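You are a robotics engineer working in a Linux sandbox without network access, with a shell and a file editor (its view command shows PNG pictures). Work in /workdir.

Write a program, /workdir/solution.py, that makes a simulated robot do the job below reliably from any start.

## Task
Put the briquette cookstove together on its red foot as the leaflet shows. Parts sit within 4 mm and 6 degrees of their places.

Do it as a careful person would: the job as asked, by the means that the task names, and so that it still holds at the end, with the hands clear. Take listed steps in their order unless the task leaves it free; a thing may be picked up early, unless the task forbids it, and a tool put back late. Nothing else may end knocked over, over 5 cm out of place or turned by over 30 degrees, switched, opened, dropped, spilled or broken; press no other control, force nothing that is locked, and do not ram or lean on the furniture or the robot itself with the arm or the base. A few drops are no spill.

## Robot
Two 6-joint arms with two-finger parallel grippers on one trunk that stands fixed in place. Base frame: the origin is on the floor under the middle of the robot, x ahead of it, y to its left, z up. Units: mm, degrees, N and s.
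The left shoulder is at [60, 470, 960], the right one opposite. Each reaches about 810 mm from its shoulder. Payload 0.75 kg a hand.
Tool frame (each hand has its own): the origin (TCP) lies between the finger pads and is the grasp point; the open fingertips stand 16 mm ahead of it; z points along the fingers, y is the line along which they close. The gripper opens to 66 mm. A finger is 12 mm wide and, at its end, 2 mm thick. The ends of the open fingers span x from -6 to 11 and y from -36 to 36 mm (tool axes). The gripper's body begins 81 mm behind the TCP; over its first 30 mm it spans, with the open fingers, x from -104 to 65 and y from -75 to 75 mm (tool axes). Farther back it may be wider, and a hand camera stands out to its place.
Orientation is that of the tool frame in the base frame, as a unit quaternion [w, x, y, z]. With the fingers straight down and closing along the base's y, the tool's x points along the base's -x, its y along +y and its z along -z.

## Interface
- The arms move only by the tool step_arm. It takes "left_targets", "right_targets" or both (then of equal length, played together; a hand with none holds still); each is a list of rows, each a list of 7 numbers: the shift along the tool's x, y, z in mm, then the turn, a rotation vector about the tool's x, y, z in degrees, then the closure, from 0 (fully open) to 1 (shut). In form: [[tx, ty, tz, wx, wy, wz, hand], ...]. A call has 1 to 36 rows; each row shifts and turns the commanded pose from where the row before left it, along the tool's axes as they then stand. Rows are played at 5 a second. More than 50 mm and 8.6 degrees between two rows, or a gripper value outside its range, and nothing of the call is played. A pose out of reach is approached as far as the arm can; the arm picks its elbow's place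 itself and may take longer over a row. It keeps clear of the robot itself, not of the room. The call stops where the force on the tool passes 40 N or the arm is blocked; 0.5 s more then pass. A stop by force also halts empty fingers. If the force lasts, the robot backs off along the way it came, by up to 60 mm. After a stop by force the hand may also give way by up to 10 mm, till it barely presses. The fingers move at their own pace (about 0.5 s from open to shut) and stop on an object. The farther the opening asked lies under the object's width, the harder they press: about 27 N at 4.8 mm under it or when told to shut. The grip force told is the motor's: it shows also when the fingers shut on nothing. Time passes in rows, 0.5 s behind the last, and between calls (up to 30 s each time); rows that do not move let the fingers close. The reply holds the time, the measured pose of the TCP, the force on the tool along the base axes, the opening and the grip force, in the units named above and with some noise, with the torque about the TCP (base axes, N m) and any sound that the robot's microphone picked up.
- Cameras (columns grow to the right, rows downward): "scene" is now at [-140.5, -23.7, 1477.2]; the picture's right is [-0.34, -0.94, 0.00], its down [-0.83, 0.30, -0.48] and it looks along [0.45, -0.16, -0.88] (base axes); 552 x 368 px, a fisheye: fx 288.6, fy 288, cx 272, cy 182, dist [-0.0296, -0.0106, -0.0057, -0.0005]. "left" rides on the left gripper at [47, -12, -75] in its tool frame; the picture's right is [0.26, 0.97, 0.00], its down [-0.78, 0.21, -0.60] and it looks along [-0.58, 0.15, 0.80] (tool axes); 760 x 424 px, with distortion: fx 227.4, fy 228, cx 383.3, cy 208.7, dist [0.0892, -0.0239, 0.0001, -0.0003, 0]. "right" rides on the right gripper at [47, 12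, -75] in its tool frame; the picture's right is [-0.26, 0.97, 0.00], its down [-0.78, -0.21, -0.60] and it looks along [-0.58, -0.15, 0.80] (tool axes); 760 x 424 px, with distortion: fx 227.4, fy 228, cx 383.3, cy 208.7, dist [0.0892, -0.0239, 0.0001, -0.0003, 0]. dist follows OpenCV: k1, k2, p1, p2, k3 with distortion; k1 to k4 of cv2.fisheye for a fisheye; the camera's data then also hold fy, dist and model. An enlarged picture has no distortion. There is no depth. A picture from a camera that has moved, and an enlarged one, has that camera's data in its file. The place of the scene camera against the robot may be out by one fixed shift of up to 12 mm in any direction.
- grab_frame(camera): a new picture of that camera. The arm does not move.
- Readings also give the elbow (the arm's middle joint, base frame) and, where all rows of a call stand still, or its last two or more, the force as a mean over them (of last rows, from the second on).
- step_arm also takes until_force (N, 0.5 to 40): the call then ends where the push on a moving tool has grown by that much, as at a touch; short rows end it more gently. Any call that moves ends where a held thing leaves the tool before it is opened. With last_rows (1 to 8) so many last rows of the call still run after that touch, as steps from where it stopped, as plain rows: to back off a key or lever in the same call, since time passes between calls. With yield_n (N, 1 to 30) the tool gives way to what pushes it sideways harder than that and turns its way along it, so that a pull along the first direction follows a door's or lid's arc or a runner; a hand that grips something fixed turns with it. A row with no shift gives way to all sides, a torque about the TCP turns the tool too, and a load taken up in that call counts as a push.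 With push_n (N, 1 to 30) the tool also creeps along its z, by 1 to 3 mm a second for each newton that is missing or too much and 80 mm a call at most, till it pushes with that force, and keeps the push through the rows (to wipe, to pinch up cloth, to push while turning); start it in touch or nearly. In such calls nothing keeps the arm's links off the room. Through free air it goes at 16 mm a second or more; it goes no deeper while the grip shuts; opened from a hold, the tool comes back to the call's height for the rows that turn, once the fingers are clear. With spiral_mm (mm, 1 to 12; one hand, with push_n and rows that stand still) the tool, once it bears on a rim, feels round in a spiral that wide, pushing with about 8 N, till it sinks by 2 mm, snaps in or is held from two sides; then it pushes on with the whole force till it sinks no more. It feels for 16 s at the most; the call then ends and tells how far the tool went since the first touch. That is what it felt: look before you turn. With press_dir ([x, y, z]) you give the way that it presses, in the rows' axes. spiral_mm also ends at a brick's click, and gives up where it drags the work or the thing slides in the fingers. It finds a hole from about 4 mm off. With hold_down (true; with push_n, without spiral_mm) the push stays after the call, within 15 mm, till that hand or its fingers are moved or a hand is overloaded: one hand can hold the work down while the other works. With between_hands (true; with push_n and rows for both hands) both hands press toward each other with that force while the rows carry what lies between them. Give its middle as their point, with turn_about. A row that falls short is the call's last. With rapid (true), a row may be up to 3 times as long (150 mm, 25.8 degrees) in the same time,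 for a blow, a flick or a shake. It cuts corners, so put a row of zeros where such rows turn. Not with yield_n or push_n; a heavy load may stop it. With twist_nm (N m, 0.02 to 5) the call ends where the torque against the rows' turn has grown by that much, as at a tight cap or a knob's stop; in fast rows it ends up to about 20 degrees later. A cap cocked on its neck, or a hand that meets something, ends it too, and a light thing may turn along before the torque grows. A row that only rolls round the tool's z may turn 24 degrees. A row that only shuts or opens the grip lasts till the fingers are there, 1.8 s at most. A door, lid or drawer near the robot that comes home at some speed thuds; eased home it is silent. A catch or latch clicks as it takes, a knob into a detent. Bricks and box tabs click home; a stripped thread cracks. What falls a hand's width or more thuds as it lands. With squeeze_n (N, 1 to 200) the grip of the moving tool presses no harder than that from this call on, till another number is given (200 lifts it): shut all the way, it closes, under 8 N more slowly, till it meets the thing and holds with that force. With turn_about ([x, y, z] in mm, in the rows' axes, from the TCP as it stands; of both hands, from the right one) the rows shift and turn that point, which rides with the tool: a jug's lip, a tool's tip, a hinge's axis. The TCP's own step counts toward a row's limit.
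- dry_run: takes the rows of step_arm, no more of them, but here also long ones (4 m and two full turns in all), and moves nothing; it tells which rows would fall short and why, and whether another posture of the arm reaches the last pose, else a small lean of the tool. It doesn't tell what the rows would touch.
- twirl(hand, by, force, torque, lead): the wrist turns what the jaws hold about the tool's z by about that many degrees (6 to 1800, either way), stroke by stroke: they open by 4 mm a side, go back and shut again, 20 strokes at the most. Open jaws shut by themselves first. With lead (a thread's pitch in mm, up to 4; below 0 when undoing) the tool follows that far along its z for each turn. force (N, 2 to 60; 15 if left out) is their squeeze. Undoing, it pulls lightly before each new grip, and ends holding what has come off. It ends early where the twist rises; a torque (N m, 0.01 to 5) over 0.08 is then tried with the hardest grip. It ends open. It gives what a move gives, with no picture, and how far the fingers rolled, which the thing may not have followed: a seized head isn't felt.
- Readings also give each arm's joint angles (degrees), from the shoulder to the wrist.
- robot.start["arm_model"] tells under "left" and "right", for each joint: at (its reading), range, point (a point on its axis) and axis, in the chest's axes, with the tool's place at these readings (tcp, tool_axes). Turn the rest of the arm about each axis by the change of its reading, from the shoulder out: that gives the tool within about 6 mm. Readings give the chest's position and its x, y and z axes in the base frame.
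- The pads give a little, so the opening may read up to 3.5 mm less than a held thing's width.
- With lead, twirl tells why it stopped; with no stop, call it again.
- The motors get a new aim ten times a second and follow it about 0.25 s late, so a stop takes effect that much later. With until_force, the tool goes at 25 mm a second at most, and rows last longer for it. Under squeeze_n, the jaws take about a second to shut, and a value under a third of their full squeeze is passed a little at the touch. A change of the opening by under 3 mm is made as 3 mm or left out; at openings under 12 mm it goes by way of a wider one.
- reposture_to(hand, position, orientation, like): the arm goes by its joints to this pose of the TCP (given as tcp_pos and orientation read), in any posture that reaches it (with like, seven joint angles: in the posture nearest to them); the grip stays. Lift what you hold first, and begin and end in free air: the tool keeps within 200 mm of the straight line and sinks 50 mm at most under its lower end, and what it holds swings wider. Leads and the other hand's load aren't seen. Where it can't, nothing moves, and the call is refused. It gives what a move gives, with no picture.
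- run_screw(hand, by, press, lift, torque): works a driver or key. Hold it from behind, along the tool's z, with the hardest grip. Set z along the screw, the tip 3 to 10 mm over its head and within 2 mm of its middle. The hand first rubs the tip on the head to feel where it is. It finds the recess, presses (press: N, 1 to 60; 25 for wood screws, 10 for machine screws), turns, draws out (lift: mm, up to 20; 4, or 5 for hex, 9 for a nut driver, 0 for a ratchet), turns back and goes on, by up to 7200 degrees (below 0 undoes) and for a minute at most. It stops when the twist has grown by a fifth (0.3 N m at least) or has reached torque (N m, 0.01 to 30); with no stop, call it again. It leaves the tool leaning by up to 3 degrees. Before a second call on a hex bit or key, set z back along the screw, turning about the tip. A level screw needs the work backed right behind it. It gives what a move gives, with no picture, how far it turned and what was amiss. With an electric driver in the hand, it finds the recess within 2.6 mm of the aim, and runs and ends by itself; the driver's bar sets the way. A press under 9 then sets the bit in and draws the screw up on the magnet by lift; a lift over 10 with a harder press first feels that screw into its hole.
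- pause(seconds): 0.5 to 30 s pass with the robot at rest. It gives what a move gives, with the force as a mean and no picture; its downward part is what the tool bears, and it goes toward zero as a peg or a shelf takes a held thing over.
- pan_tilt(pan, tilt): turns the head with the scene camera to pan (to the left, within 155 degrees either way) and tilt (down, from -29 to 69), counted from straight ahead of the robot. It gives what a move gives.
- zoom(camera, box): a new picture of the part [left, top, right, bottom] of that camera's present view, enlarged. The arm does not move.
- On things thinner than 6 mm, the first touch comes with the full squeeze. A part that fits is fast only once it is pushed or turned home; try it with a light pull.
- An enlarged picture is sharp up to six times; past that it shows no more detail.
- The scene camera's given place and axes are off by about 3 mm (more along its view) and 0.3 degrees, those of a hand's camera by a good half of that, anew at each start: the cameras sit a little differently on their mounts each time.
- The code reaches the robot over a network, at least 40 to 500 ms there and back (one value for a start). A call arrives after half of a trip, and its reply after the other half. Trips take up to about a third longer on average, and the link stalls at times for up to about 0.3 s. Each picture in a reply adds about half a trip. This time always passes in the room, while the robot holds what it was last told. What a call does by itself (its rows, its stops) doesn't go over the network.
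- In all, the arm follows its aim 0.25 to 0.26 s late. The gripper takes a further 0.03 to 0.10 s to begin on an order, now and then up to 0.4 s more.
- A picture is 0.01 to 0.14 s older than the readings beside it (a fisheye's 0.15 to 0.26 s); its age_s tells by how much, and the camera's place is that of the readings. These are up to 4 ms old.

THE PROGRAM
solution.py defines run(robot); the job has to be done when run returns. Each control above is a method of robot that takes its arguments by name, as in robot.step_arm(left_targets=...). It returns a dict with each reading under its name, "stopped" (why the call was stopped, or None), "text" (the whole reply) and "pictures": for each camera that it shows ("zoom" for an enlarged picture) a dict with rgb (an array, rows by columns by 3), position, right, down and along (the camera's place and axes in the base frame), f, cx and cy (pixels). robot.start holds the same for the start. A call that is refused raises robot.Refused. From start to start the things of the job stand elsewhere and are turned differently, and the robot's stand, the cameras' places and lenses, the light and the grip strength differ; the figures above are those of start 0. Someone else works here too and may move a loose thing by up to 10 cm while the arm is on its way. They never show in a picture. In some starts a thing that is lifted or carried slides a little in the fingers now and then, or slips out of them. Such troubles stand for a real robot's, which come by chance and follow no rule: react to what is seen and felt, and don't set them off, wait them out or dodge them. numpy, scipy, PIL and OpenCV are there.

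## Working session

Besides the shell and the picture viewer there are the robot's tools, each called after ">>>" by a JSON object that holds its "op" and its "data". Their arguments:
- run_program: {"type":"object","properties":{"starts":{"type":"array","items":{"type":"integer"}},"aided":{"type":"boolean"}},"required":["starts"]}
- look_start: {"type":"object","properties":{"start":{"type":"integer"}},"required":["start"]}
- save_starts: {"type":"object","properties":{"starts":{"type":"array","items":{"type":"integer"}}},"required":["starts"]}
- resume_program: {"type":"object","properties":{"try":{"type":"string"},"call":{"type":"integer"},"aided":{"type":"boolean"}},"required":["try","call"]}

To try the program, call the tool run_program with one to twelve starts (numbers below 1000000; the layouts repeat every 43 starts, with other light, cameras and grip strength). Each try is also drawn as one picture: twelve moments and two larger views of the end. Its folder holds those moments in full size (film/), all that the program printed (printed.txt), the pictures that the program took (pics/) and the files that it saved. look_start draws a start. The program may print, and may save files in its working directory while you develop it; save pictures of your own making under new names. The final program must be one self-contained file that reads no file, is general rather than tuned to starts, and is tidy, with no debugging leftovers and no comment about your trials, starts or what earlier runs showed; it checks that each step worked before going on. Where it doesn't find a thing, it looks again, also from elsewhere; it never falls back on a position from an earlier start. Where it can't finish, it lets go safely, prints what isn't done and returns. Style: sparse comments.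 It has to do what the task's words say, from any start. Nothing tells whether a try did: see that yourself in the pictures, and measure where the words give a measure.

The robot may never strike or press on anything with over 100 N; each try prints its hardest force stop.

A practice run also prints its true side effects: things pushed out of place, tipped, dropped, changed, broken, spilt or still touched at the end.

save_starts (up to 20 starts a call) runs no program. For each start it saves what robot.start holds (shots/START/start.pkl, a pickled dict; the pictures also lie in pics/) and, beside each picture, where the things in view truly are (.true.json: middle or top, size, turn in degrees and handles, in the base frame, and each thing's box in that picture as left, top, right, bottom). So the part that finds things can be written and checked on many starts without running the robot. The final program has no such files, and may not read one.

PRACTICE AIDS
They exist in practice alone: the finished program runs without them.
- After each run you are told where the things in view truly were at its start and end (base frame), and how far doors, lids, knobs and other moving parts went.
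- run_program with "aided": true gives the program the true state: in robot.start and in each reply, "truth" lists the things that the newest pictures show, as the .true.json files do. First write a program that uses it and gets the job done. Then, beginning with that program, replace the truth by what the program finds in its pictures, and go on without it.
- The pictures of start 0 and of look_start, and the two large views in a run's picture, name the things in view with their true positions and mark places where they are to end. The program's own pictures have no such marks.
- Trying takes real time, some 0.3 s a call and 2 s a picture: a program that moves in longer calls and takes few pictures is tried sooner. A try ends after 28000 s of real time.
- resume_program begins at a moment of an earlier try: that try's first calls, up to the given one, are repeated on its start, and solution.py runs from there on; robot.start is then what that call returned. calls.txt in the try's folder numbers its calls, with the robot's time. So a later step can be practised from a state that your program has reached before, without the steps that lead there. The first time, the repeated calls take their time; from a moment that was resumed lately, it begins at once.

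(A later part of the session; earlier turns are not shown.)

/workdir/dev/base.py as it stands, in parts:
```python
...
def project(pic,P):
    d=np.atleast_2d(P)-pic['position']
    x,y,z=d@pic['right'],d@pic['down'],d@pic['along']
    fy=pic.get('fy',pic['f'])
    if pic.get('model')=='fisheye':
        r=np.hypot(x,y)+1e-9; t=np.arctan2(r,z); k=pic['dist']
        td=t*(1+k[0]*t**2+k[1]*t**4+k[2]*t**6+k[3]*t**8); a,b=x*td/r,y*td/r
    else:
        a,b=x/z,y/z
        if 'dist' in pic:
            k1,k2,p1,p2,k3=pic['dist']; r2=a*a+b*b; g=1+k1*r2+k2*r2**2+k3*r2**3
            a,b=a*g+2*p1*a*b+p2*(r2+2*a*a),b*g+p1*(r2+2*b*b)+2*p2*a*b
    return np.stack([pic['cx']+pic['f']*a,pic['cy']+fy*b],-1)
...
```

```bash
mkdir -p /workdir/src && cd /workdir/src && cat > a_geom.py <<'E'
"""Assembles the ring briquette cookstove: all parts are located by fitting their edges in the cameras' pictures."""
import cv2
import numpy as np
from scipy.spatial import ConvexHull
from scipy.spatial.transform import Rotation

TABLE = 740.0
UP = np.array([0.0, 0.0, 1.0])


# ---------------------------------------------------------------- geometry

def rotvec(v):
    return cv2.Rodrigues(np.asarray(v, float).reshape(3, 1))[0]


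def turn_of(R):
    return Rotation.from_matrix(R).as_rotvec()


def rot_z(deg):
    c, s = np.cos(np.radians(deg)), np.sin(np.radians(deg))
    return np.array([[c, -s, 0], [s, c, 0], [0, 0, 1.0]])


def rot_y(deg):
    c, s = np.cos(np.radians(deg)), np.sin(np.radians(deg))
    return np.array([[c, 0, s], [0, 1.0, 0], [-s, 0, c]])


def pose(R=None, p=(0, 0, 0)):
    T = np.eye(4)
    T[:3, 3] = p
    if R is not None:
        T[:3, :3] = R
    return T


def flat(x, y, z, yaw=0.0):
    return pose(rot_z(yaw), (x, y, z))


def inv(T):
    return pose(T[:3, :3].T, -T[:3, :3].T @ T[:3, 3])


def apply(T, P):
    return np.asarray(P, float) @ T[:3, :3].T + T[:3, 3]


def shifted(T, d):
    return pose(T[:3, :3], T[:3, 3] + d)


def yaw_of(T):
    return np.degrees(np.arctan2(T[1, 0] - T[0, 1], T[0, 0] + T[1, 1]))


def lean_of(T):
    return np.degrees(np.arccos(np.clip(T[2, 2], -1, 1)))


def bearing(d):
    return np.degrees(np.arctan2(d[1], d[0]))


def polar(r, deg, z=0.0):
    return np.array([r * np.cos(np.radians(deg)), r * np.sin(np.radians(deg)), z])


def wrap(deg, period=360.0):
    return (deg + period / 2) % period - period / 2


def unit(v):
    return v / (np.linalg.norm(v, axis=-1, keepdims=True) + 1e-12)


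def norm(v):
    return np.linalg.norm(v, axis=-1)
E
cat > b_shapes.py <<'E'


# ---------------------------------------------------------------- shapes of the parts

BARE, BLACK, RED, WOOD, CLAY, BRASS, STEEL, ROBOT = range(8)
# Brightness, red over green and green over blue of each material, as logarithms against the table's.
TINT = np.array([[0, 0, 0], [-1.2, -0.07, -0.2], [-0.85, 0.55, -0.15], [-0.4, 0.2, 0.25], [-0.3, 0.2, 0.08],
                 [-0.5, 0.2, 0.6], [-0.15, -0.03, -0.1], [-1.4, -0.07, -0.2]])


class Shape:
    """Solids (tubes along z, convex blocks) with the edges that a camera can see on them."""

    def __init__(self, material):
        self.material = material
        self.tubes, self.blocks, self.rings, self.lines, self.walls = [], [], [], [], []
        self.corners = np.zeros((0, 3))

    def tube(self, outer, inner, z0, z1, at=(0, 0), material=None, rings=None, wall=True):
        self.tubes.append((at[0], at[1], outer, inner, z0, z1, self.material if material is None else material))
        if rings is None:
            rings = [(outer, z0), (outer, z1)] + ([(inner, z1)] if inner else [])
        self.rings += [(at[0], at[1], r, z) for r, z in rings]
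        if wall:
            self.walls.append((at[0], at[1], outer, z0, z1))
        return self.enclose([polar(outer * 1.05, a, z) + [at[0], at[1], 0] for a in range(0, 360, 30) for z in (z0, z1)])

    def block(self, points):
        planes = np.unique(ConvexHull(points).equations.round(4), axis=0)
        self.blocks.append((planes, self.material))
        return self.enclose(points)

    def box(self, size, z0, z1, T=np.eye(4)):
        x, y = size[0] / 2, size[1] / 2
        low, high = (apply(T, [(x, y, z), (-x, y, z), (-x, -y, z), (x, -y, z)]) for z in (z0, z1))
        self.lines += list(zip(low, high))
        return self.loop(low).loop(high).block(np.vstack([low, high]))

    def slot(self, size, z, T):
        x, y = size[0] / 2, size[1] / 2
        return self.loop(apply(T, [(x, y, z), (-x, y, z), (-x, -y, z), (x, -y, z)]))

    def loop(self, points):
        points = np.array(points, float)
        self.lines += list(zip(points, np.roll(points, 1, 0)))
        return self

    def enclose(self, points):
        self.corners = np.vstack([self.corners, points])
        self.centre = (self.corners.min(0) + self.corners.max(0)) / 2
        self.radius = norm(self.corners - self.centre).max()
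        self.height = self.corners[:, 2].max()
        return self

    def edges(self, eye, gap):
        """Points along the edges and outlines as seen from eye, their tangents, and which edge each lies on."""
        P, D = [], []
        for x, y, r, z in self.rings:
            n = max(10, int(2 * np.pi * r / gap))
            a = (np.arange(n) + 0.5) * 2 * np.pi / n
            P.append(np.c_[x + r * np.cos(a), y + r * np.sin(a), np.full(n, z)])
            D.append(np.c_[-np.sin(a), np.cos(a), np.zeros(n)])
        lines = list(self.lines)
        for x, y, r, z0, z1 in self.walls:
            d = eye[:2] - (x, y)
            if norm(d) > r * 1.02:
                for side in (1, -1):
                    p = polar(r, bearing(d) + side * np.degrees(np.arccos(r / norm(d)))) + [x, y, 0]
                    lines.append((p + z0 * UP, p + z1 * UP))
        for a, b in lines:
            n = max(1, int(norm(b - a) / gap))
            P.append(a + (b - a) * ((np.arange(n) + 0.5) / n)[:, None])
            D.append(np.tile(unit(b - a), (n, 1)))
        return np.vstack(P), np.vstack(D), np.repeat(np.arange(len(P)), [len(p) for p in P])

    def cast(self, eye, rays, grow=0.0):
        """Where along each ray it first meets the shape (grown by so much), and the material there."""
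        best, what = np.full(len(rays), np.inf), np.zeros(len(rays), int)

        def meet(t0, t1, material):
            t = np.where((t0 < t1) & (t1 > 0), np.maximum(t0, 0), np.inf)
            what[t < best] = material
            np.minimum(best, t, out=best)

        dz = np.where(np.abs(rays[:, 2]) < 1e-9, 1e-9, rays[:, 2])
        aa = rays[:, 0] ** 2 + rays[:, 1] ** 2 + 1e-12
        for x, y, outer, inner, z0, z1, material in self.tubes:
            o = eye[:2] - (x, y)
            mid = -(rays[:, :2] @ o) / aa
            miss = o @ o - mid ** 2 * aa
            half = np.sqrt(np.maximum((outer + grow) ** 2 - miss, 0) / aa)
            za, zb = (z0 - grow - eye[2]) / dz, (z1 + grow - eye[2]) / dz
            t0, t1 = np.maximum(np.minimum(za, zb), mid - half), np.minimum(np.maximum(za, zb), mid + half)
            if inner > max(grow, 0):
                hole = np.sqrt(np.maximum((inner - grow) ** 2 - miss, 0) / aa)
                meet(t0, np.minimum(t1, mid - hole), material)
                t0 = np.maximum(t0, mid + hole)
            meet(t0, t1, material)
        for planes, material in self.blocks:
            slope = rays @ planes[:, :3].T
            slope[np.abs(slope) < 1e-9] = 1e-9
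            t = (grow - planes[:, 3] - planes[:, :3] @ eye) / slope
            meet(np.where(slope < 0, t, -np.inf).max(1), np.where(slope > 0, t, np.inf).min(1), material)
        return best, what

    def distance(self, P):
        best = np.full(len(P), np.inf)
        for x, y, outer, inner, z0, z1, _ in self.tubes:
            r = np.hypot(P[:, 0] - x, P[:, 1] - y)
            a = np.maximum(r - outer, inner - r) if inner else r - outer
            b = np.maximum(z0 - P[:, 2], P[:, 2] - z1)
            best = np.minimum(best, np.where((a > 0) & (b > 0), np.hypot(a, b), np.maximum(a, b)))
        for planes, _ in self.blocks:
            best = np.minimum(best, (P @ planes[:, :3].T + planes[:, 3]).max(1))
        return best


THIRDS = (0, 120, 240)
SOCKET_RADIUS, SLOT_RADIUS, RACK_PITCH = 62.0, 40.0, 48.0


def make_shapes():
    foot = Shape(RED).tube(80, 0, 0, 12).tube(34.5, 30.5, 12, 16, material=BLACK, rings=[(34.5, 12), (34.5, 16), (30.5, 16), (30.5, 12)], wall=False)
    grate = Shape(BLACK).tube(52, 30, 0, 6, wall=False, rings=[(52, 0), (52, 6)]).tube(46, 38.5, 6, 18, rings=[(46, 6), (46, 16), (44, 18), (38.5, 18), (38.5, 6)])
    grate.tube(30, 0, 0, 4, rings=[], wall=False)
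    ring = Shape(BLACK).tube(46, 40, 0, 8, rings=[(46, 0)], wall=False).tube(56, 17, 8, 13, rings=[(56, 8), (56, 13)]).tube(21, 17, 13, 31)
    for a in THIRDS:
        at = polar(SOCKET_RADIUS, a)
        foot.tube(11, 6.6, 12, 32, at, BLACK)
        grate.tube(10, 5, 0, 6, at)
        T = pose(rot_z(a), polar(SLOT_RADIUS, a))
        ring.box((28, 12), 13, 27, T).slot((23, 7), 27, T)
    rest = Shape(STEEL)
    outline = np.array([(11, 0), (11, 18), (21, 32), (21, 39.5), (-21, 39.5), (-21, 32), (-11, 18), (-11, 0)], float)
    faces = [np.c_[outline[:, 0], np.full(8, y), outline[:, 1]] for y in (-3, 3)]
    rest.loop(faces[0]).loop(faces[1]).lines += list(zip(*faces))
    rest.block(np.vstack([f[1:7] for f in faces])).block(np.vstack([f[[0, 1, 6, 7]] for f in faces]))
    block = Shape(WOOD).box((55, 150), 0, 26)
    holder = Shape(WOOD).box((55, 150), 0, 10)
    for k in (-1, 0, 1):
        block.rings.append((0, k * RACK_PITCH, 7, 26))
        holder.box((32, 16), 10, 22, flat(0, k * RACK_PITCH, 0))
    return dict(
        foot=foot, grate=grate, ring=ring, rest=rest, block=block, holder=holder,
        cup=Shape(STEEL).tube(29, 26.5, 0, 22).tube(27, 0, 0, 3, rings=[], wall=False),
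        pillar=Shape(BRASS).tube(6, 0, 0, 52).tube(4, 0, 52, 63, rings=[]),
        liner=Shape(CLAY).tube(37, 30, 0, 72),
        jacket=Shape(STEEL).tube(50, 47, 0, 100))
E
sed -i 's/rest.loop(faces\[0\]).loop(faces\[1\]).lines += list(zip(\*faces))/rest.loop(faces[0]).loop(faces[1]).lines.extend(zip(*faces))/' b_shapes.py
cat > c_vision.py <<'E'


# ---------------------------------------------------------------- pictures and pose fitting

class Node:
    """A frame that rides on its parent, with or without a shape."""

    def __init__(self, name, T=np.eye(4), parent=None, shape=None, margin=0.0):
        self.name, self.T, self.parent, self.shape, self.margin = name, T.copy(), parent, shape, margin

    def world(self):
        return self.parent.world() @ self.T if self.parent else self.T

    def rides_on(self, other):
        return self is other or (self.parent is not None and self.parent.rides_on(other))

    def attach(self, parent, world=None):
        world = self.world() if world is None else world
        self.parent, self.T = parent, inv(parent.world()) @ world if parent else world.copy()


def camera_pose(pic):
    u, _, v = np.linalg.svd(np.c_[pic['right'], pic['down'], pic['along']])
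    return pose(u @ v, pic['position'])


class View:
    """A picture and the frame of the camera that took it."""

    def __init__(self, pic, camera):
        self.pic, self.camera, self.f = pic, camera, pic['f']
        self.size = np.array(pic['rgb'].shape[1::-1])
        c = np.log(cv2.GaussianBlur(pic['rgb'].astype(np.float32), (0, 0), 0.7) + 14)
        self.tint = np.dstack([c.mean(2), c[..., 0] - c[..., 1], c[..., 1] - c[..., 2]]) * np.float32(CHANNELS)

    def pixels(self, X):
        pic = self.pic
        z = np.maximum(X[..., 2], 1e-3)
        a, b = X[..., 0] / z, X[..., 1] / z
        if pic.get('model') == 'fisheye':
            r = np.hypot(a, b) + 1e-9
            t = np.arctan(r)
            g = t * np.polyval([*pic['dist'][::-1], 1], t * t) / r
            a, b = a * g, b * g
        elif 'dist' in pic:
            k1, k2, p1, p2, k3 = pic['dist']
            r2 = np.minimum(a * a + b * b, 3.6)
            g = 1 + k1 * r2 + k2 * r2 ** 2 + k3 * r2 ** 3
            a, b = a * g + 2 * p1 * a * b + p2 * (r2 + 2 * a * a), b * g + p1 * (r2 + 2 * b * b) + 2 * p2 * a * b
        return np.stack([pic['cx'] + self.f * a, pic['cy'] + pic.get('fy', self.f) * b], -1)

    def project(self, P):
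        return self.pixels(apply(inv(self.camera.world()), P))

    def inside(self, uv, border=3):
        return ((uv > border) & (uv < self.size - 1 - border)).all(-1)

    def sample(self, uv, image=None):
        uv = uv.astype(np.float32)
        return cv2.remap(self.tint if image is None else image, uv[..., 0], uv[..., 1], cv2.INTER_LINEAR,
                         borderMode=cv2.BORDER_REPLICATE)


CHANNELS = np.array([1.0, 1.6, 1.3])


def first_hit(bodies, eye, rays, grow):
    best, what = np.full(len(rays), np.inf), np.zeros(len(rays), int)
    for body in bodies:
        T = inv(body.world())
        o, d = apply(T, eye), rays @ T[:3, :3].T
        to = body.shape.centre - o
        near = np.flatnonzero(to @ to - np.maximum(d @ to, 0) ** 2 < (body.shape.radius + body.margin + 1) ** 2)
        if len(near):
            t, material = body.shape.cast(o, d[near], body.margin or grow)
            nearer = t < best[near]
            best[near[nearer]], what[near[nearer]] = t[nearer], material[nearer]
    return best, what


class Trace:
    """The edge points of one body that a view should show, with the change of colour expected across each."""

    def __init__(self, view, body, others, count=260):
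        self.view, self.body = view, body
        W, C, shape = body.world(), view.camera.world(), body.shape
        eye = C[:3, 3]
        self.scale = view.f / max(apply(inv(C), apply(W, shape.centre))[2], 0.5 * norm(apply(W, shape.centre) - eye))
        P, D, edge = shape.edges(apply(inv(W), eye), max(3.0 / self.scale, shape.radius * 12 / count))
        X, along = apply(W, P), D @ W[:3, :3].T
        rays, depth = unit(X - eye), norm(X - eye)
        across = np.cross(rays, along)
        keep = view.inside(view.project(X)) & (rays @ C[:3, 2] > 0.4) & (norm(across) > 0.25)
        self.framed = keep.mean()
        P, D, edge, X, rays, depth, across = (a[keep] for a in (P, D, edge, X, rays, depth, unit(across)))
        keep = first_hit(others, eye, rays, -0.35)[0] > depth - 0.5
        P, D, edge, X, depth, across = (a[keep] for a in (P, D, edge, X, depth, across))
        step = across * max(0.9, 1.2 / self.scale)
        (ta, ma), (tb, mb) = (first_hit(others, eye, unit(X + s * step - eye), 0.0) for s in (1, -1))
        keep = (np.minimum(ta, tb) > depth - 7) & (ma != ROBOT) & (mb != ROBOT)
        self.P, self.D, self.edge, self.across = P[keep], D[keep], edge[keep], (across @ W[:3, :3])[keep]
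        ma, mb = ma[keep], mb[keep]
        change = (TINT[ma] - TINT[mb]) * CHANNELS
        self.signed = (norm(change) > 0.3) & ((ma != STEEL) & (mb != STEEL) | (norm(change) > 0.9))
        self.change = unit(change)
        self.outline = (ma != mb) | (shape.material == STEEL)
        self.place()

    def place(self):
        T = inv(self.view.camera.world()) @ self.body.world()
        self.X = apply(T, self.P)
        self.uv = self.view.pixels(self.X)
        self.t = unit(self.view.pixels(apply(T, self.P + 0.2 * self.D)) - self.uv)
        n = self.t[:, ::-1] * (1, -1)
        side = self.view.pixels(apply(T, self.P + 0.2 * self.across)) - self.uv
        self.n = n * np.where((n * side).sum(1) < 0, -1, 1)[:, None]

    def response(self, g):
        signed = np.einsum('n...c,nc->n...', g, self.change)
        shape = (-1,) + (1,) * (signed.ndim - 1)
        return np.where(self.signed.reshape(shape), signed, norm(g))

    def match(self, reach):
        """Finds the picture's edge along each normal, within reach pixels."""
        self.place()
        n = int(np.ceil(reach)) + 2
        s = np.arange(-n, n + 1.0)
        uv = self.uv[:, None] + s[:, None] * self.n[:, None]
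        profile = sum(self.view.sample(uv + k * self.t[:, None]) for k in (-1.5, 0, 1.5)) / 3
        r = self.response(profile[:, 2:] - profile[:, :-2])
        a, b, c, s = r[:, :-2], r[:, 1:-1], r[:, 2:], s[2:-2]
        worth = np.where((b >= a) & (b > c), np.sqrt(np.clip(b, 0, 0.6)), 0) * np.exp(-0.7 * (s / reach) ** 2)
        k = worth.argmax(1)
        i = np.arange(len(k))
        a, b, c = a[i, k], b[i, k], c[i, k]
        self.offset = s[k] + np.clip((a - c) / (2 * np.minimum(a - 2 * b + c, -1e-6)), -0.5, 0.5)
        self.strength = np.clip((b - 0.03) / 0.12, 0, 1) * (worth[i, k] > 0)
        self.found = self.uv + self.offset[:, None] * self.n

    def support(self, tolerance=0.9):
        """How many of the outline points have an edge close by, and how many there are."""
        close = max(1.2, tolerance * self.scale)
        self.match(close)
        good = (np.abs(self.offset) < close) & (self.strength > 0.15)
        return (good & self.outline).sum(), self.outline.sum()


def traces_of(views, bodies, others, count=260):
    traces = []
    for view in views:
        C = view.camera.world()
        for body in bodies:
            X = apply(inv(C) @ body.world(), body.shape.centre)
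            slack = view.f * body.shape.radius / max(X[2], 1)
            if X[2] > 10 and view.inside(view.pixels(X), -slack):
                traces.append(Trace(view, body, others, count))
    return [t for t in traces if len(t.P) >= 4]


def best_shift(traces, reach):
    """The shift in the picture that lays the traces best on its edges, and how well they then lie (0 to 1)."""
    view = traces[0].view
    step = max(1.0, reach / 22)
    image = cv2.GaussianBlur(view.tint, (0, 0), 0.7 * step)
    grid = np.arange(-reach, reach + 0.1, step)
    shifts = np.stack(np.meshgrid(grid, grid), -1).reshape(-1, 2)
    score, total = 0, 0
    for t in traces:
        uv, d = t.uv[:, None] + shifts, t.n[:, None] * 1.2 * step
        r = t.response(view.sample(uv + d, image) - view.sample(uv - d, image))
        weight = np.where(t.outline, 1.0, 0.4)
        score, total = score + weight @ np.tanh(r / np.where(t.signed, 0.3, 0.15)[:, None]), total + weight.sum()
    score = score / total
    k = (score - 0.04 * (norm(shifts) / reach) ** 2).argmax()
    return shifts[k], score[k]


class Fit:
    """Moves the free nodes, each held back by its prior spread (mm and degrees, own axes), onto the edges seen."""

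    def __init__(self, views, bodies, others, free):
        self.views, self.bodies, self.others, self.nodes = views, bodies, others, list(free)
        self.prior = [n.T.copy() for n in free]
        self.spread = np.concatenate([np.array(free[n], float) * [1, 1, 1, *np.radians([1, 1, 1])] for n in free]) + 1e-6
        self.traces = []

    def jacobian(self, t):
        C = t.view.camera.world()
        slope = np.stack([((t.view.pixels(t.X + 0.1 * e) - t.uv) * t.n).sum(1) for e in np.eye(3)], 1) * 10 @ C[:3, :3].T
        X, J = apply(C, t.X), np.zeros((len(t.X), 6 * len(self.nodes)))
        for i, node in enumerate(self.nodes):
            sign = int(t.body.rides_on(node)) - int(t.view.camera.rides_on(node))
            if sign:
                W = node.world()
                J[:, 6 * i:6 * i + 6] = sign * np.c_[slope @ W[:3, :3], np.cross(X - W[:3, 3], slope) @ W[:3, :3]]
        return J

    def step(self, gate):
        E = [inv(T) @ n.T for T, n in zip(self.prior, self.nodes)]
        H = np.eye(len(self.spread))
        g = -np.concatenate([np.r_[e[:3, 3], turn_of(e[:3, :3])] for e in E]) / self.spread
        for t in self.traces:
            t.place()
            r = ((t.found - t.uv) * t.n).sum(1)
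            noise = np.hypot(0.5, 0.3 * t.scale) * np.sqrt(1 + len(r) / 25)
            w = t.strength * np.where(t.outline, 1, 0.5) / (1 + (r / gate(t)) ** 2) ** 2 / noise ** 2
            J = self.jacobian(t) * self.spread
            H, g = H + J.T @ (J * w[:, None]), g + J.T @ (w * r)
        self.cov = np.linalg.inv(H) * np.outer(self.spread, self.spread)
        for node, d in zip(self.nodes, (np.linalg.solve(H, g) * self.spread).reshape(-1, 6)):
            node.T = node.T @ pose(rotvec(d[3:]), d[:3])

    def search(self, view, bodies, reach):
        """A first, wide search: shifts these bodies together in one view, by up to reach pixels."""
        self.traces = traces_of([view], bodies, self.others, 110)
        if not self.traces:
            return 0.0
        shift, score = best_shift(self.traces, reach)
        for t in self.traces:
            t.found, t.strength = t.uv + shift, np.full(len(t.uv), 0.2)
        for _ in range(2):
            self.step(lambda t: 1e3)
        return score

    def refine(self, reaches=(4, 2.5, 1.5, 1)):
        """Reaches are in mm at the body."""
        for reach in reaches:
            self.traces = traces_of(self.views, self.bodies, self.others)
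            for _ in range(2):
                for t in self.traces:
                    t.match(max(1.6 + reach / 2, reach * t.scale))
                for _ in range(2):
                    self.step(lambda t: max(0.7 + reach / 3, 0.7 * reach * t.scale))
        return self

    def support(self, body=None, view=None):
        """The share of the outline that the pictures confirm, and the number of points behind it."""
        counts = [t.support() for t in self.traces if body in (None, t.body) and view in (None, t.view)]
        good, total = np.sum(counts, 0) if counts else (0, 0)
        return good / max(total, 1), total
E
cd /workdir; python3 -c "
import pickle,numpy as np,cv2
from PIL import Image
truth,out=pickle.load(open('runs/008_start8/log.pkl','rb'))
ims=[o['zoom']['rgb'][::-1,::-1] for o in out if o['tag']=='hand']
ims=[(255*(im/255.)**0.6).astype(np.uint8) for im in ims]
Image.fromarray(np.vstack([np.hstack(ims[:2]),np.hstack(ims[2:])])).save('pics/b.png')
"
```

```text
(no output)
```

View /workdir/pics/b.png

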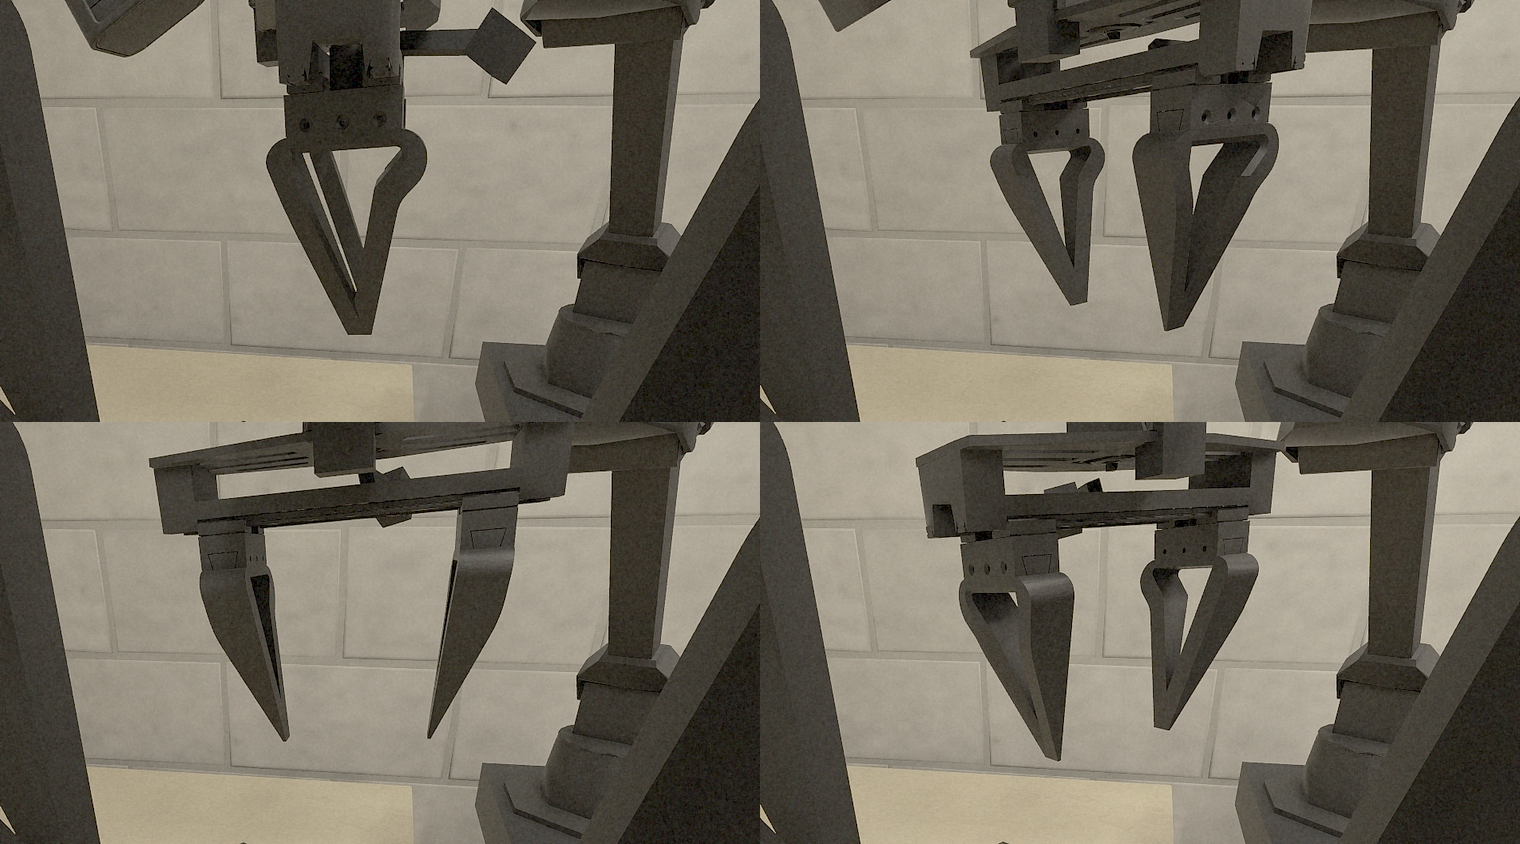

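```bash
cd /workdir && cat > dev/fing.py <<'E'
import sys,pickle,numpy as np,cv2
sys.path.insert(0,'dev'); from base import project
from PIL import Image
o=pickle.load(open('runs/006_start4/log.pkl','rb'))
def cam(h,pic):
    s=1 if h=='right' else -1
    R=np.array([[-0.26*s,0.97,0],[-0.78,-0.21*s,-0.6],[-0.58,-0.15*s,0.8]]).T; u,_,v=np.linalg.svd(R); R=u@v
    return dict(pic,position=np.array([47,12*s,-75.]),right=R[:,0],down=R[:,1],along=R[:,2])
G=np.stack(np.meshgrid(np.arange(-40,41.),np.arange(-6,45.),np.arange(-60,24.),indexing='ij'),-1); P=G.reshape(-1,3)
for h in ('left','right'):
  out=np.zeros(len(P))
  for g in (0,.15,.3,.45,.6,.75,.82,.9,.95,1):
    w,pic=o[h,g]; c=cam(h,pic); dark=cv2.GaussianBlur(pic['rgb'].mean(2),(0,0),.7)<95
    for s in (1,-1):
        Q=(P+[0,w/2,0])*[1,s,1]; uv=np.round(project(c,Q)).astype(int); d=Q-c['position']
        ok=(uv>=0).all(1)&(uv<[760,424]).all(1)&(d@c['along']>0.5*np.linalg.norm(d,axis=1))
        out[ok]+=~dark[uv[ok,1],uv[ok,0]]
  V=P[out<=1]
  for z in (20,18,16,14,12,8,0,-10,-20,-30,-40,-50):
    S=V[V[:,2]==z]
    if len(S): print(h,z,'x',S[:,0].min(),S[:,0].max(),[ (x,int(S[S[:,0]==x][:,1].min()),int(S[S[:,0]==x][:,1].max())) for x in (-20,-10,0,5,10,15,20,30) if (S[:,0]==x).any()])
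E
python3 dev/fing.py
```

```text
left 20 x -40.0 2.0 [(-20, 14, 38), (-10, 8, 23), (0, 4, 8)]
left 18 x -40.0 4.0 [(-20, 14, 39), (-10, 8, 25), (0, 3, 10)]
left 16 x -40.0 5.0 [(-20, 14, 44), (-10, 7, 27), (0, 2, 11), (5, 2, 4)]
left 14 x -40.0 7.0 [(-20, 13, 44), (-10, 7, 28), (0, 2, 13), (5, 2, 5)]
left 12 x -40.0 8.0 [(-20, 13, 44), (-10, 7, 30), (0, 1, 14), (5, 1, 7)]
left 8 x -40.0 10.0 [(-20, 12, 44), (-10, 6, 32), (0, 1, 18), (5, 1, 10), (10, 1, 2)]
left 0 x -40.0 13.0 [(-20, 12, 44), (-10, 5, 44), (0, 1, 24), (5, 1, 16), (10, 1, 9)]
left -10 x -40.0 15.0 [(-20, 11, 44), (-10, 4, 44), (0, 2, 32), (5, 2, 24), (10, 2, 16), (15, 3, 6)]
left -20 x -40.0 19.0 [(-20, 9, 44), (-10, 4, 44), (0, 3, 44), (5, 3, 43), (10, 3, 24), (15, 3, 16)]
left -30 x -40.0 22.0 [(-20, 8, 16), (-10, 4, 44), (0, 4, 44), (5, 4, 43), (10, 4, 39), (15, 5, 23), (20, 5, 13)]
left -40 x -40.0 25.0 [(-20, 7, 44), (-10, 5, 38), (0, 5, 13), (5, 5, 41), (10, 7, 38), (15, 5, 35), (20, 5, 31)]
left -50 x -40.0 40.0 [(-20, 7, 44), (-10, 6, 43), (0, 6, 38), (5, 6, 31), (15, 9, 33), (20, 6, 43), (30, 3, 42)]
right 20 x -40.0 5.0 [(-20, 12, 42), (-10, 6, 25), (0, 2, 10), (5, 2, 2)]
right 18 x -40.0 6.0 [(-20, 12, 44), (-10, 6, 26), (0, 2, 12), (5, 1, 4)]
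right 16 x -40.0 7.0 [(-20, 11, 44), (-10, 5, 28), (0, 1, 13), (5, 1, 5)]
right 14 x -40.0 8.0 [(-20, 12, 44), (-10, 6, 28), (0, 0, 14), (5, 0, 6)]
right 12 x -40.0 9.0 [(-20, 11, 44), (-10, 5, 30), (0, 0, 16), (5, 0, 8)]
right 8 x -40.0 10.0 [(-20, 11, 44), (-10, 5, 33), (0, 0, 18), (5, 1, 11), (10, 1, 3)]
right 0 x -40.0 12.0 [(-20, 10, 44), (-10, 4, 44), (0, -1, 25), (5, -2, 17), (10, 2, 9)]
right -10 x -40.0 15.0 [(-20, 9, 44), (-10, 3, 44), (0, -1, 44), (5, -1, 24), (10, -2, 17), (15, 3, 6)]
right -20 x -40.0 18.0 [(-20, 8, 25), (-10, 2, 44), (0, -2, 44), (5, -1, 41), (10, -4, 24), (15, -5, 16)]
right -30 x -40.0 23.0 [(-20, 6, 26), (-10, 3, 19), (0, -1, 43), (5, -4, 41), (10, -6, 37), (15, -6, 25), (20, -5, 11)]
right -40 x -40.0 27.0 [(-20, 6, 44), (-10, 5, 20), (0, 5, 10), (5, -3, 38), (10, -4, 36), (15, -3, 34), (20, -5, 30)]
right -50 x -40.0 40.0 [(-20, 6, 44), (-10, 6, 44), (0, 6, 36), (5, 20, 34), (10, 20, 33), (15, 14, 31), (20, -4, 29), (30, -6, -4)]
```

```bash
cd /workdir/src && python3 - <<'E'
s=open('b_shapes.py').read()
s=s.replace("t = np.where((t0 < t1) & (t1 > 0), np.maximum(t0, 0), np.inf)","t = np.where((t0 < t1) & (t0 > 0), t0, np.inf)")
s+='''

def section(z, x0, x1, y0, y1):
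    return [(x, y, z) for x in (x0, x1) for y in (y0, y1)]


def make_finger(side):
    cuts = [section(16, -3, 6.5, 0, 2.5), section(-30, -21, 22, 3, 27), section(-50, -30, 33, 4, 33),
            section(-59, -30, 33, 5, 33), section(-60, -23, 24, 5, 31), section(-81, -23, 24, 5, 31)]
    finger = Shape(ROBOT)
    for group in (cuts[:2], cuts[1:4], cuts[4:]):
        finger.block(np.vstack(group) * [1, side, 1])
    return finger


def make_palm(side):
    palm = Shape(ROBOT)
    for z0, z1, *rest in ((-81, -113, -24, 24, -78, 78), (-113, -220, -30, 30, -30, 30), (-88, -140, -106, -58, -23, 23),
                          (-115, -145, -60, -30, -15, 15), (-72, -100, 42, 67, *sorted((-side * 2, -side * 26)))):
        palm.block(np.array(section(z0, *rest) + section(z1, *rest)))
    return palm


def make_link(length, radius):
    return Shape(ROBOT).tube(radius, 0, -20, length + 20)
'''
open('b_shapes.py','w').write(s)
E
cd /workdir && cat > dev/vz.py <<'E'
import sys,pickle,glob,time
import numpy as np,cv2
from PIL import Image
np.set_printoptions(suppress=True,linewidth=200,precision=2)
for f in sorted(glob.glob('/workdir/src/[a-y]_*.py')): exec(compile(open(f).read(),f,'exec'))
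def draw(view,traces,k=1,flip=None,gam=0.7):
    im=(255*(view.pic['rgb']/255.)**gam).astype(np.uint8)
    if k!=1: im=cv2.resize(im,None,fx=k,fy=k,interpolation=cv2.INTER_CUBIC)
    im=np.ascontiguousarray(im)
    for t in traces:
        if t.view is not view: continue
        t.support()
        for p,o,s,ol in zip(t.uv,t.offset,t.strength,t.outline):
            good=abs(o)<max(1.2,.9*t.scale) and s>.15
            c=((0,255,0) if ol else (0,200,255)) if good else ((255,0,0) if ol else (255,0,255))
            cv2.circle(im,tuple(np.round(((p+.5)*k-.5)*16).astype(int)),14,c,-1,cv2.LINE_AA,4)
    if flip or flip is None and view.size[0]==760: im=im[::-1,::-1]
    return im
def sheet(ims,n,name='/workdir/pics/a.png'):
    H=max(i.shape[0] for i in ims); W=max(i.shape[1] for i in ims)
    ims=[np.pad(i,((0,H-i.shape[0]),(0,W-i.shape[1]),(0,0))) for i in ims]
    while len(ims)%n: ims.append(ims[0]*0)
    Image.fromarray(np.vstack([np.hstack(ims[i:i+n]) for i in range(0,len(ims),n)])).save(name)
NAMES={'stove foot':'foot','ash cup':'cup','grate':'grate','clay liner':'liner','stove jacket':'jacket','top ring':'ring','pillar block':'block','slotted holder':'holder','pillar':'pillar','pot rest':'rest'}
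def truth_nodes(truth,shapes):
    out={}
    for t in truth:
        n=NAMES.get(t['name'])
        if n in (None,'pillar','rest'): continue
        out[n]=Node(n,flat(*t['centre'][:2],TABLE,t['yaw']+90),None,shapes[n])
    for k in (-1,0,1):
        out['pillar%d'%k]=Node('pillar',flat(0,48*k,6),out['block'],shapes['pillar'])
        out['rest%d'%k]=Node('rest',flat(0,48*k,10),out['holder'],shapes['rest'])
    return out
def qmat(q): return Rotation.from_quat([q[1],q[2],q[3],q[0]]).as_matrix()
E
cat > dev/geo.py <<'E'
exec(open('/workdir/dev/vz.py').read())
shapes=make_shapes()
def load(run):
    truth,out=pickle.load(open(f'/workdir/runs/{run}/log.pkl','rb'))
    B=truth_nodes(truth,shapes); bodies=list(B.values())
    sc=Node('scene',camera_pose(out[0]['pic']))
    sv=[View(o['pic'],sc) for o in out if o['cam']=='scene' and o['tag'] not in('full','wide')]
    f=Fit(sv,bodies,bodies,{sc:(10,10,10,.4,.4,.4)})
    f.search(sv[0],bodies,40); f.refine((6,4,2.5))
    free={sc:(10,10,10,.4,.4,.4)}
    for b in bodies: free[b]=(.4,.4,0,0,0,.4) if not b.parent else (.5,.5,0,1.5,1.5,2)
    f=Fit(sv,bodies,bodies,free).refine((2.5,1.5,1))
    print('scene',(inv(camera_pose(out[0]['pic']))@sc.T)[:3,3],{b.name:round(f.support(b)[0],2) for b in bodies})
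    res=[]
    for o in out:
        if o['cam']=='scene' or o['tag']=='hand': continue
        h=o['cam']; r=o['r']; M=pose(qmat(r[h+'_orientation']),r[h+'_tcp_pos'])
        hand=Node('hand',M); cam=Node('cam',inv(M)@camera_pose(o['pic']),hand)
        fing=[Node('f',flat(0,s*r[h+'_opening']/2,0),hand,make_finger(s),2.0) for s in (1,-1)]
        v=View(o['pic'],cam); z=View(o['zoom'],cam)
        g=Fit([v],bodies,bodies+fing,{hand:(8,8,8,3,3,3)})
        sco=g.search(v,bodies,45); g.refine((10,6,4,2.5)); g.views=[v,z]; g.refine((2.5,1.5,1))
        E=inv(M)@hand.T
        res.append(dict(o=o,hand=hand,views=[v,z],fit=g,M=M,fing=fing))
        if __name__=='__main__': print(h,'%-14s'%o['tag'],'%.2f %.2f'%(sco,g.support()[0]),hand.T[:3,3]-M[:3,3],np.degrees(turn_of(E[:3,:3])),np.array(r[h+'_joint angles']).round())
    return B,sv,f,res
if __name__=='__main__':
    t0=time.time(); B,sv,f,res=load(sys.argv[1]); print(time.time()-t0)
    sheet([draw(v,f.traces)[100:450,100:450] for v in sv],4,'/workdir/pics/a.png')
    sheet([draw(r['views'][0],r['fit'].traces) for r in res[::4][:6]],2,'/workdir/pics/b.png')
E
python3 dev/geo.py 008_start8
```

```text
Traceback (most recent call last):
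  File "/workdir/dev/geo.py", line 28, in <module>
    t0=time.time(); B,sv,f,res=load(sys.argv[1]); print(time.time()-t0)
                               ~~~~^^^^^^^^^^^^^
  File "/workdir/dev/geo.py", line 5, in load
    B=truth_nodes(truth,shapes); bodies=list(B.values())
  File "<string>", line 32, in truth_nodes
KeyError: 'block'
```

View /workdir/pics/a.png

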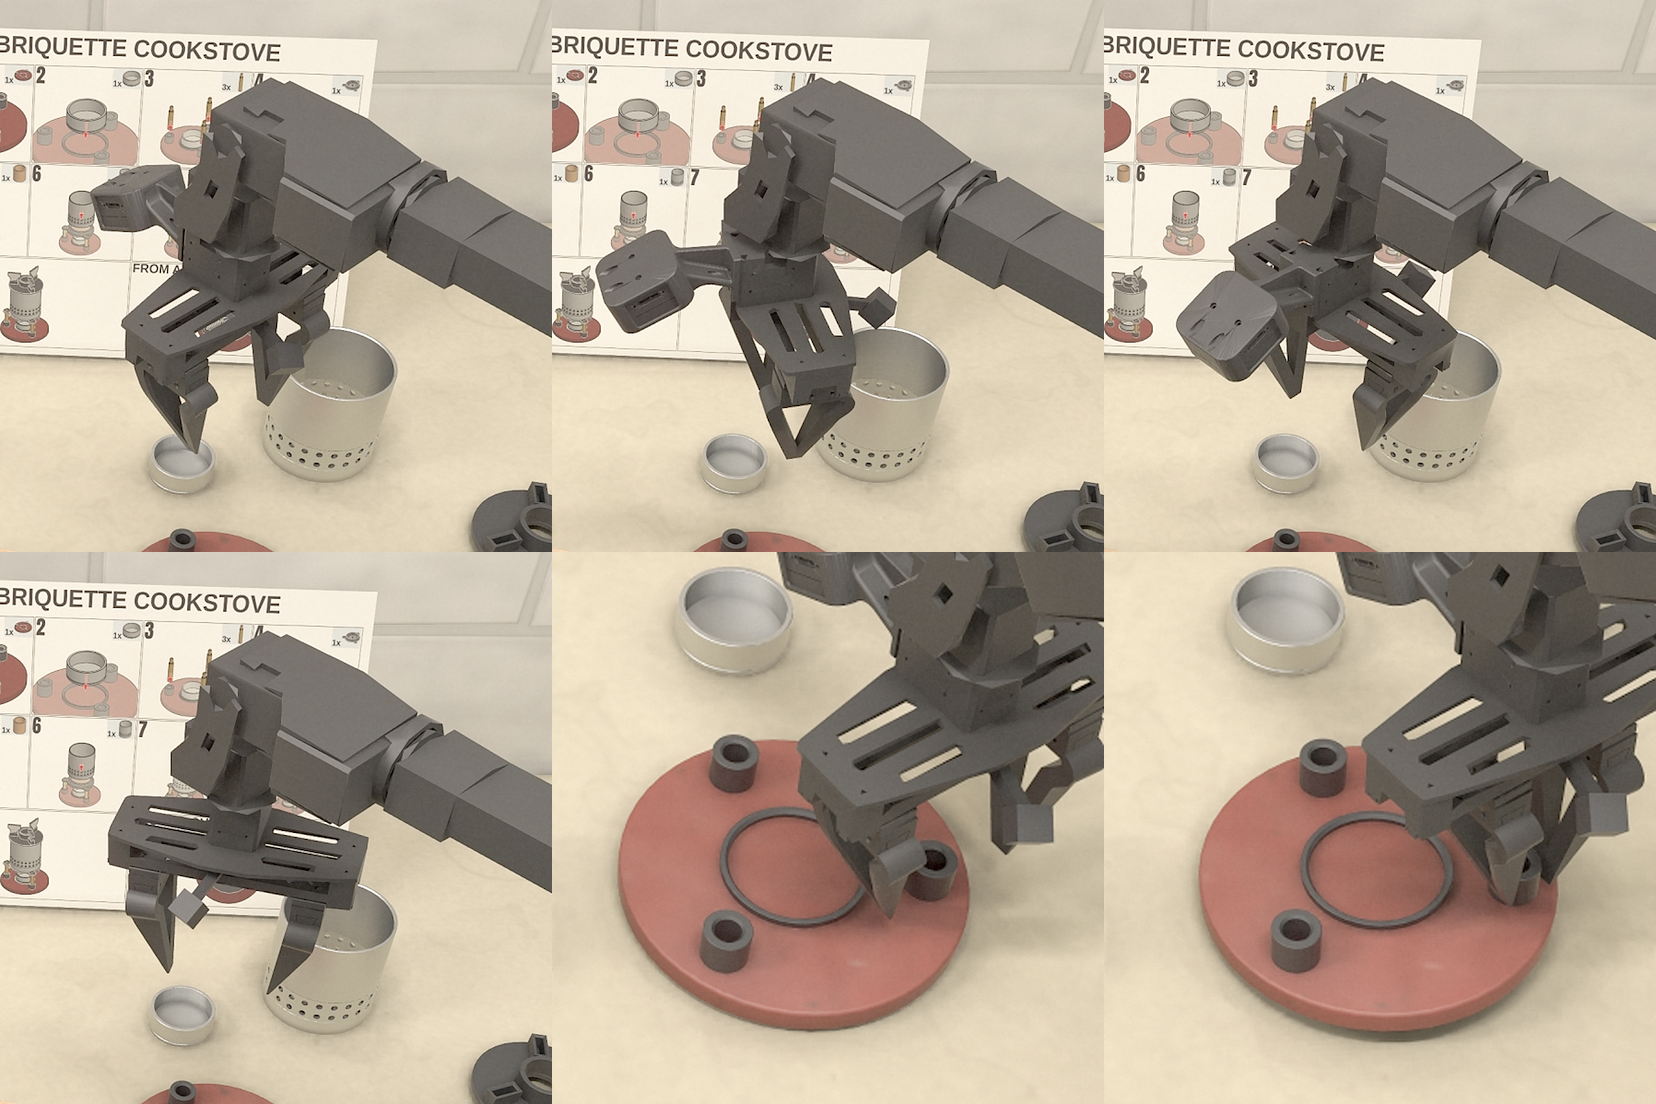

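```bash
cd /workdir && python3 -c "
import pickle
for s in (4,8,12):
    truth,out=pickle.load(open(f'runs/008_start{s}/log.pkl','rb'))
    print([(t['name'],t['centre']) for t in truth]); print([(o['cam'],o['tag']) for o in out][:14], out[0]['r']['left_tcp_pos'], out[0]['r']['head pan, tilt'])
from PIL import Image
Image.fromarray(out[0]['pic']['rgb']).save('pics/a.png')
"
```

```text
[('stove foot', [464.0, -180.0, 756.0]), ('ash cup', [627.0, -168.0, 751.0]), ('pillar', [386.0, 282.0, 778.0]), ('pillar', [424.0, 194.0, 778.0]), ('grate', [612.0, 95.0, 749.0]), ('clay liner', [437.0, -3.0, 776.0]), ('stove jacket', [664.0, -298.0, 790.0]), ('top ring', [540.0, -465.0, 755.0]), ('pot rest', [403.0, -364.0, 770.0]), ('pot rest', [401.0, -412.0, 770.0]), ('pot rest', [399.0, -460.0, 770.0]), ('slotted holder', [401.0, -412.0, 751.0])]
[('scene', 'full'), ('scene', 'wide'), ('scene', 'wide'), ('scene', 'wide'), ('scene', 'stove foot'), ('scene', 'ash cup'), ('scene', 'grate'), ('scene', 'clay liner'), ('scene', 'stove jacket'), ('scene', 'top ring'), ('scene', 'slotted holder'), ('left', 'grate'), ('left', 'grate'), ('left', 'grate')] [300.9, 639.2, 1011.0] [-0.1, 48.1]
[('stove foot', [414.0, -121.0, 756.0]), ('ash cup', [562.0, 10.0, 751.0]), ('pillar', [365.0, 216.0, 778.0]), ('pillar', [343.0, 173.0, 778.0]), ('pillar', [321.0, 131.0, 778.0]), ('grate', [499.0, 180.0, 749.0]), ('clay liner', [525.0, 380.0, 776.0]), ('stove jacket', [587.0, -176.0, 790.0]), ('top ring', [506.0, -390.0, 755.0]), ('pot rest', [368.0, -275.0, 770.0]), ('pot rest', [355.0, -321.0, 770.0]), ('pot rest', [343.0, -368.0, 770.0]), ('slotted holder', [355.0, -321.0, 751.0])]
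[('scene', 'full'), ('scene', 'wide'), ('scene', 'wide'), ('scene', 'wide'), ('scene', 'stove foot'), ('scene', 'ash cup'), ('scene', 'grate'), ('scene', 'clay liner'), ('scene', 'stove jacket'), ('scene', 'top ring'), ('scene', 'slotted holder'), ('left', 'stove foot'), ('left', 'stove foot'), ('left', 'stove foot')] [302.0, 640.4, 1013.0] [0.0, 47.9]
[('stove foot', [568.0, -68.0, 756.0]), ('ash cup', [386.0, -53.0, 751.0]), ('pillar', [409.0, 308.0, 778.0]), ('pillar', [407.0, 260.0, 778.0]), ('pillar', [405.0, 212.0, 778.0]), ('grate', [542.0, 165.0, 749.0]), ('clay liner', [395.0, 61.0, 776.0]), ('stove jacket', [636.0, -277.0, 790.0]), ('top ring', [587.0, -482.0, 755.0]), ('pot rest', [417.0, -274.0, 770.0]), ('pot rest', [432.0, -319.0, 770.0]), ('pot rest', [447.0, -365.0, 770.0]), ('slotted holder', [432.0, -319.0, 751.0])]
[('scene', 'full'), ('scene', 'wide'), ('scene', 'wide'), ('scene', 'wide'), ('scene', 'stove foot'), ('scene', 'ash cup'), ('scene', 'grate'), ('scene', 'clay liner'), ('scene', 'stove jacket'), ('scene', 'top ring'), ('scene', 'slotted holder'), ('left', 'stove foot'), ('left', 'grate'), ('left', 'grate')] [301.3, 639.0, 1011.6] [0.1, 48.0]
```

View /workdir/pics/a.png

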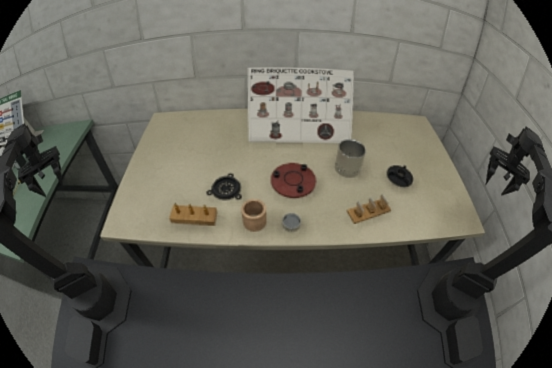

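```bash
cd /workdir && cat >> dev/vz.py <<'E'
import json
def start_truth(s):
    T={}
    for c in ['scene','left','right']:
        for t in json.load(open(f'/workdir/shots/{s}/pics/000_{c}.true.json'))['things']: T[(t['name'],tuple(t['centre']))]=t
    return list(T.values())
E
sed -i "s/B=truth_nodes(truth,shapes)/B=truth_nodes(start_truth(run.split('start')[1]),shapes)/" dev/geo.py; python3 dev/geo.py 008_start8
```

```text
scene [-6.98  0.88  4.27] {'foot': np.float64(0.71), 'cup': np.float64(0.93), 'grate': np.float64(0.14), 'liner': np.float64(0.83), 'jacket': np.float64(0.94), 'ring': np.float64(0.76), 'block': np.float64(1.0), 'holder': np.float64(0.99), 'pillar': np.float64(0.94), 'rest': np.float64(0.93)}
left stove foot     0.43 0.27 [17.1   1.65  2.6 ] [ 6.25 -1.64  1.76] [59. 53.  0. 44. -0. 63.  0.]
left stove foot     0.50 0.39 [ 1.69 -7.3  -6.77] [-1.98  2.72  0.96] [ 47.  56.   0.  42.  32.  65. -67.]
left stove foot     0.58 0.61 [-11.9  -14.99  12.31] [-0.21 -5.56  3.67] [ 72.  56.   0.  43. -32.  65.  67.]
left ash cup        0.54 0.55 [-8.17 -7.01 16.5 ] [-4.36 -1.45 -0.83] [43. 52.  0. 50.  0. 60.  0.]
left ash cup        0.64 0.73 [ 2.45 -3.3   3.61] [-0.76  3.97  4.02] [ 32.  56.   0.  41.  27.  67. -63.]
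left ash cup        0.57 0.44 [ 4.21 -7.99 27.45] [ 0.12 -2.84  2.01] [ 53.  56.   0.  40. -26.  68.  62.]
left grate          0.46 0.66 [12.09 16.51  6.24] [ 1.61 -2.29  6.78] [34. 36.  0. 77.  0. 68. -0.]
left grate          0.49 0.29 [-6.47 -4.54 -0.35] [-0.71  2.71 -0.02] [ 21.  27.   0.  95.  28.  49. -75.]
left grate          0.47 0.43 [-1.72 -1.12  5.97] [ 3.38 -4.88  6.86] [ 46.  25.   0.  96. -29.  48.  75.]
left clay liner     0.37 0.30 [ -9.39   3.45 -24.54] [ 1.17  3.47 -0.3 ] [11. 24.  0. 93.  0. 62. -0.]
left clay liner     0.40 0.70 [-6.66 -1.43  0.83] [-3.13  2.95  0.57] [ -3.  18.   0. 108.  31.  45. -80.]
left clay liner     0.64 0.99 [  5.2  -15.72  10.69] [-0.92 -3.79  2.51] [ 25.  17.   0. 108. -30.  45.  79.]
right stove foot     0.42 0.80 [-4.45 -5.9   7.07] [-4.14  0.77  3.37] [44. 28.  0. 87.  0. 65. -0.]
right stove foot     0.64 0.57 [ -1.59 -16.05  -0.15] [-0.01  2.99  1.63] [ 58.  22.   0. 103. -30.  46.  78.]
right stove foot     0.49 0.52 [ 8.88 -5.99 10.22] [-4.12 -2.82  0.56] [ 31.  21.   0. 103.  31.  46. -78.]
right stove jacket   0.56 0.38 [-0.97 -4.19 -3.48] [-3.87  3.76  0.41] [29. 52.  0. 38.  1. 90. -0.]
right stove jacket   0.54 0.66 [ -3.9  -11.85   1.33] [-1.21  4.31  0.98] [ 40.  39.   0.  69. -23.  61.  64.]
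right stove jacket   0.53 0.81 [ 0.35 -8.26 11.26] [-2.38 -3.81  3.63] [ 18.  37.   0.  69.  24.  61. -65.]
right top ring       0.64 0.62 [-4.29 12.6   7.93] [2.11 1.38 4.61] [10. 23.  0. 99.  1. 59. -1.]
right top ring       0.81 0.92 [-5.14 -7.72  1.96] [1.61 4.05 5.43] [ 25.  15.   0. 113. -31.  43.  82.]
right top ring       0.66 0.34 [-18.33  -1.17  25.2 ] [ 5.47 -2.64  2.54] [ -5.  14.   0. 114.  34.  43. -83.]
right slotted holder 0.62 0.89 [-4.27 -2.73  5.8 ] [-4.43  0.91  4.72] [ 26.   3.   0. 128.   1.  50.  -1.]
right slotted holder 0.68 0.82 [ -4.7  -12.71   0.76] [2.09 3.27 5.38] [ 49.  -4.   0. 139. -37.  40.  96.]
right slotted holder 0.62 0.81 [ 4.27 -3.1   8.56] [-0.76 -3.67  5.08] [  4.  -4.   0. 139.  38.  40. -97.]
8.052584886550903
```

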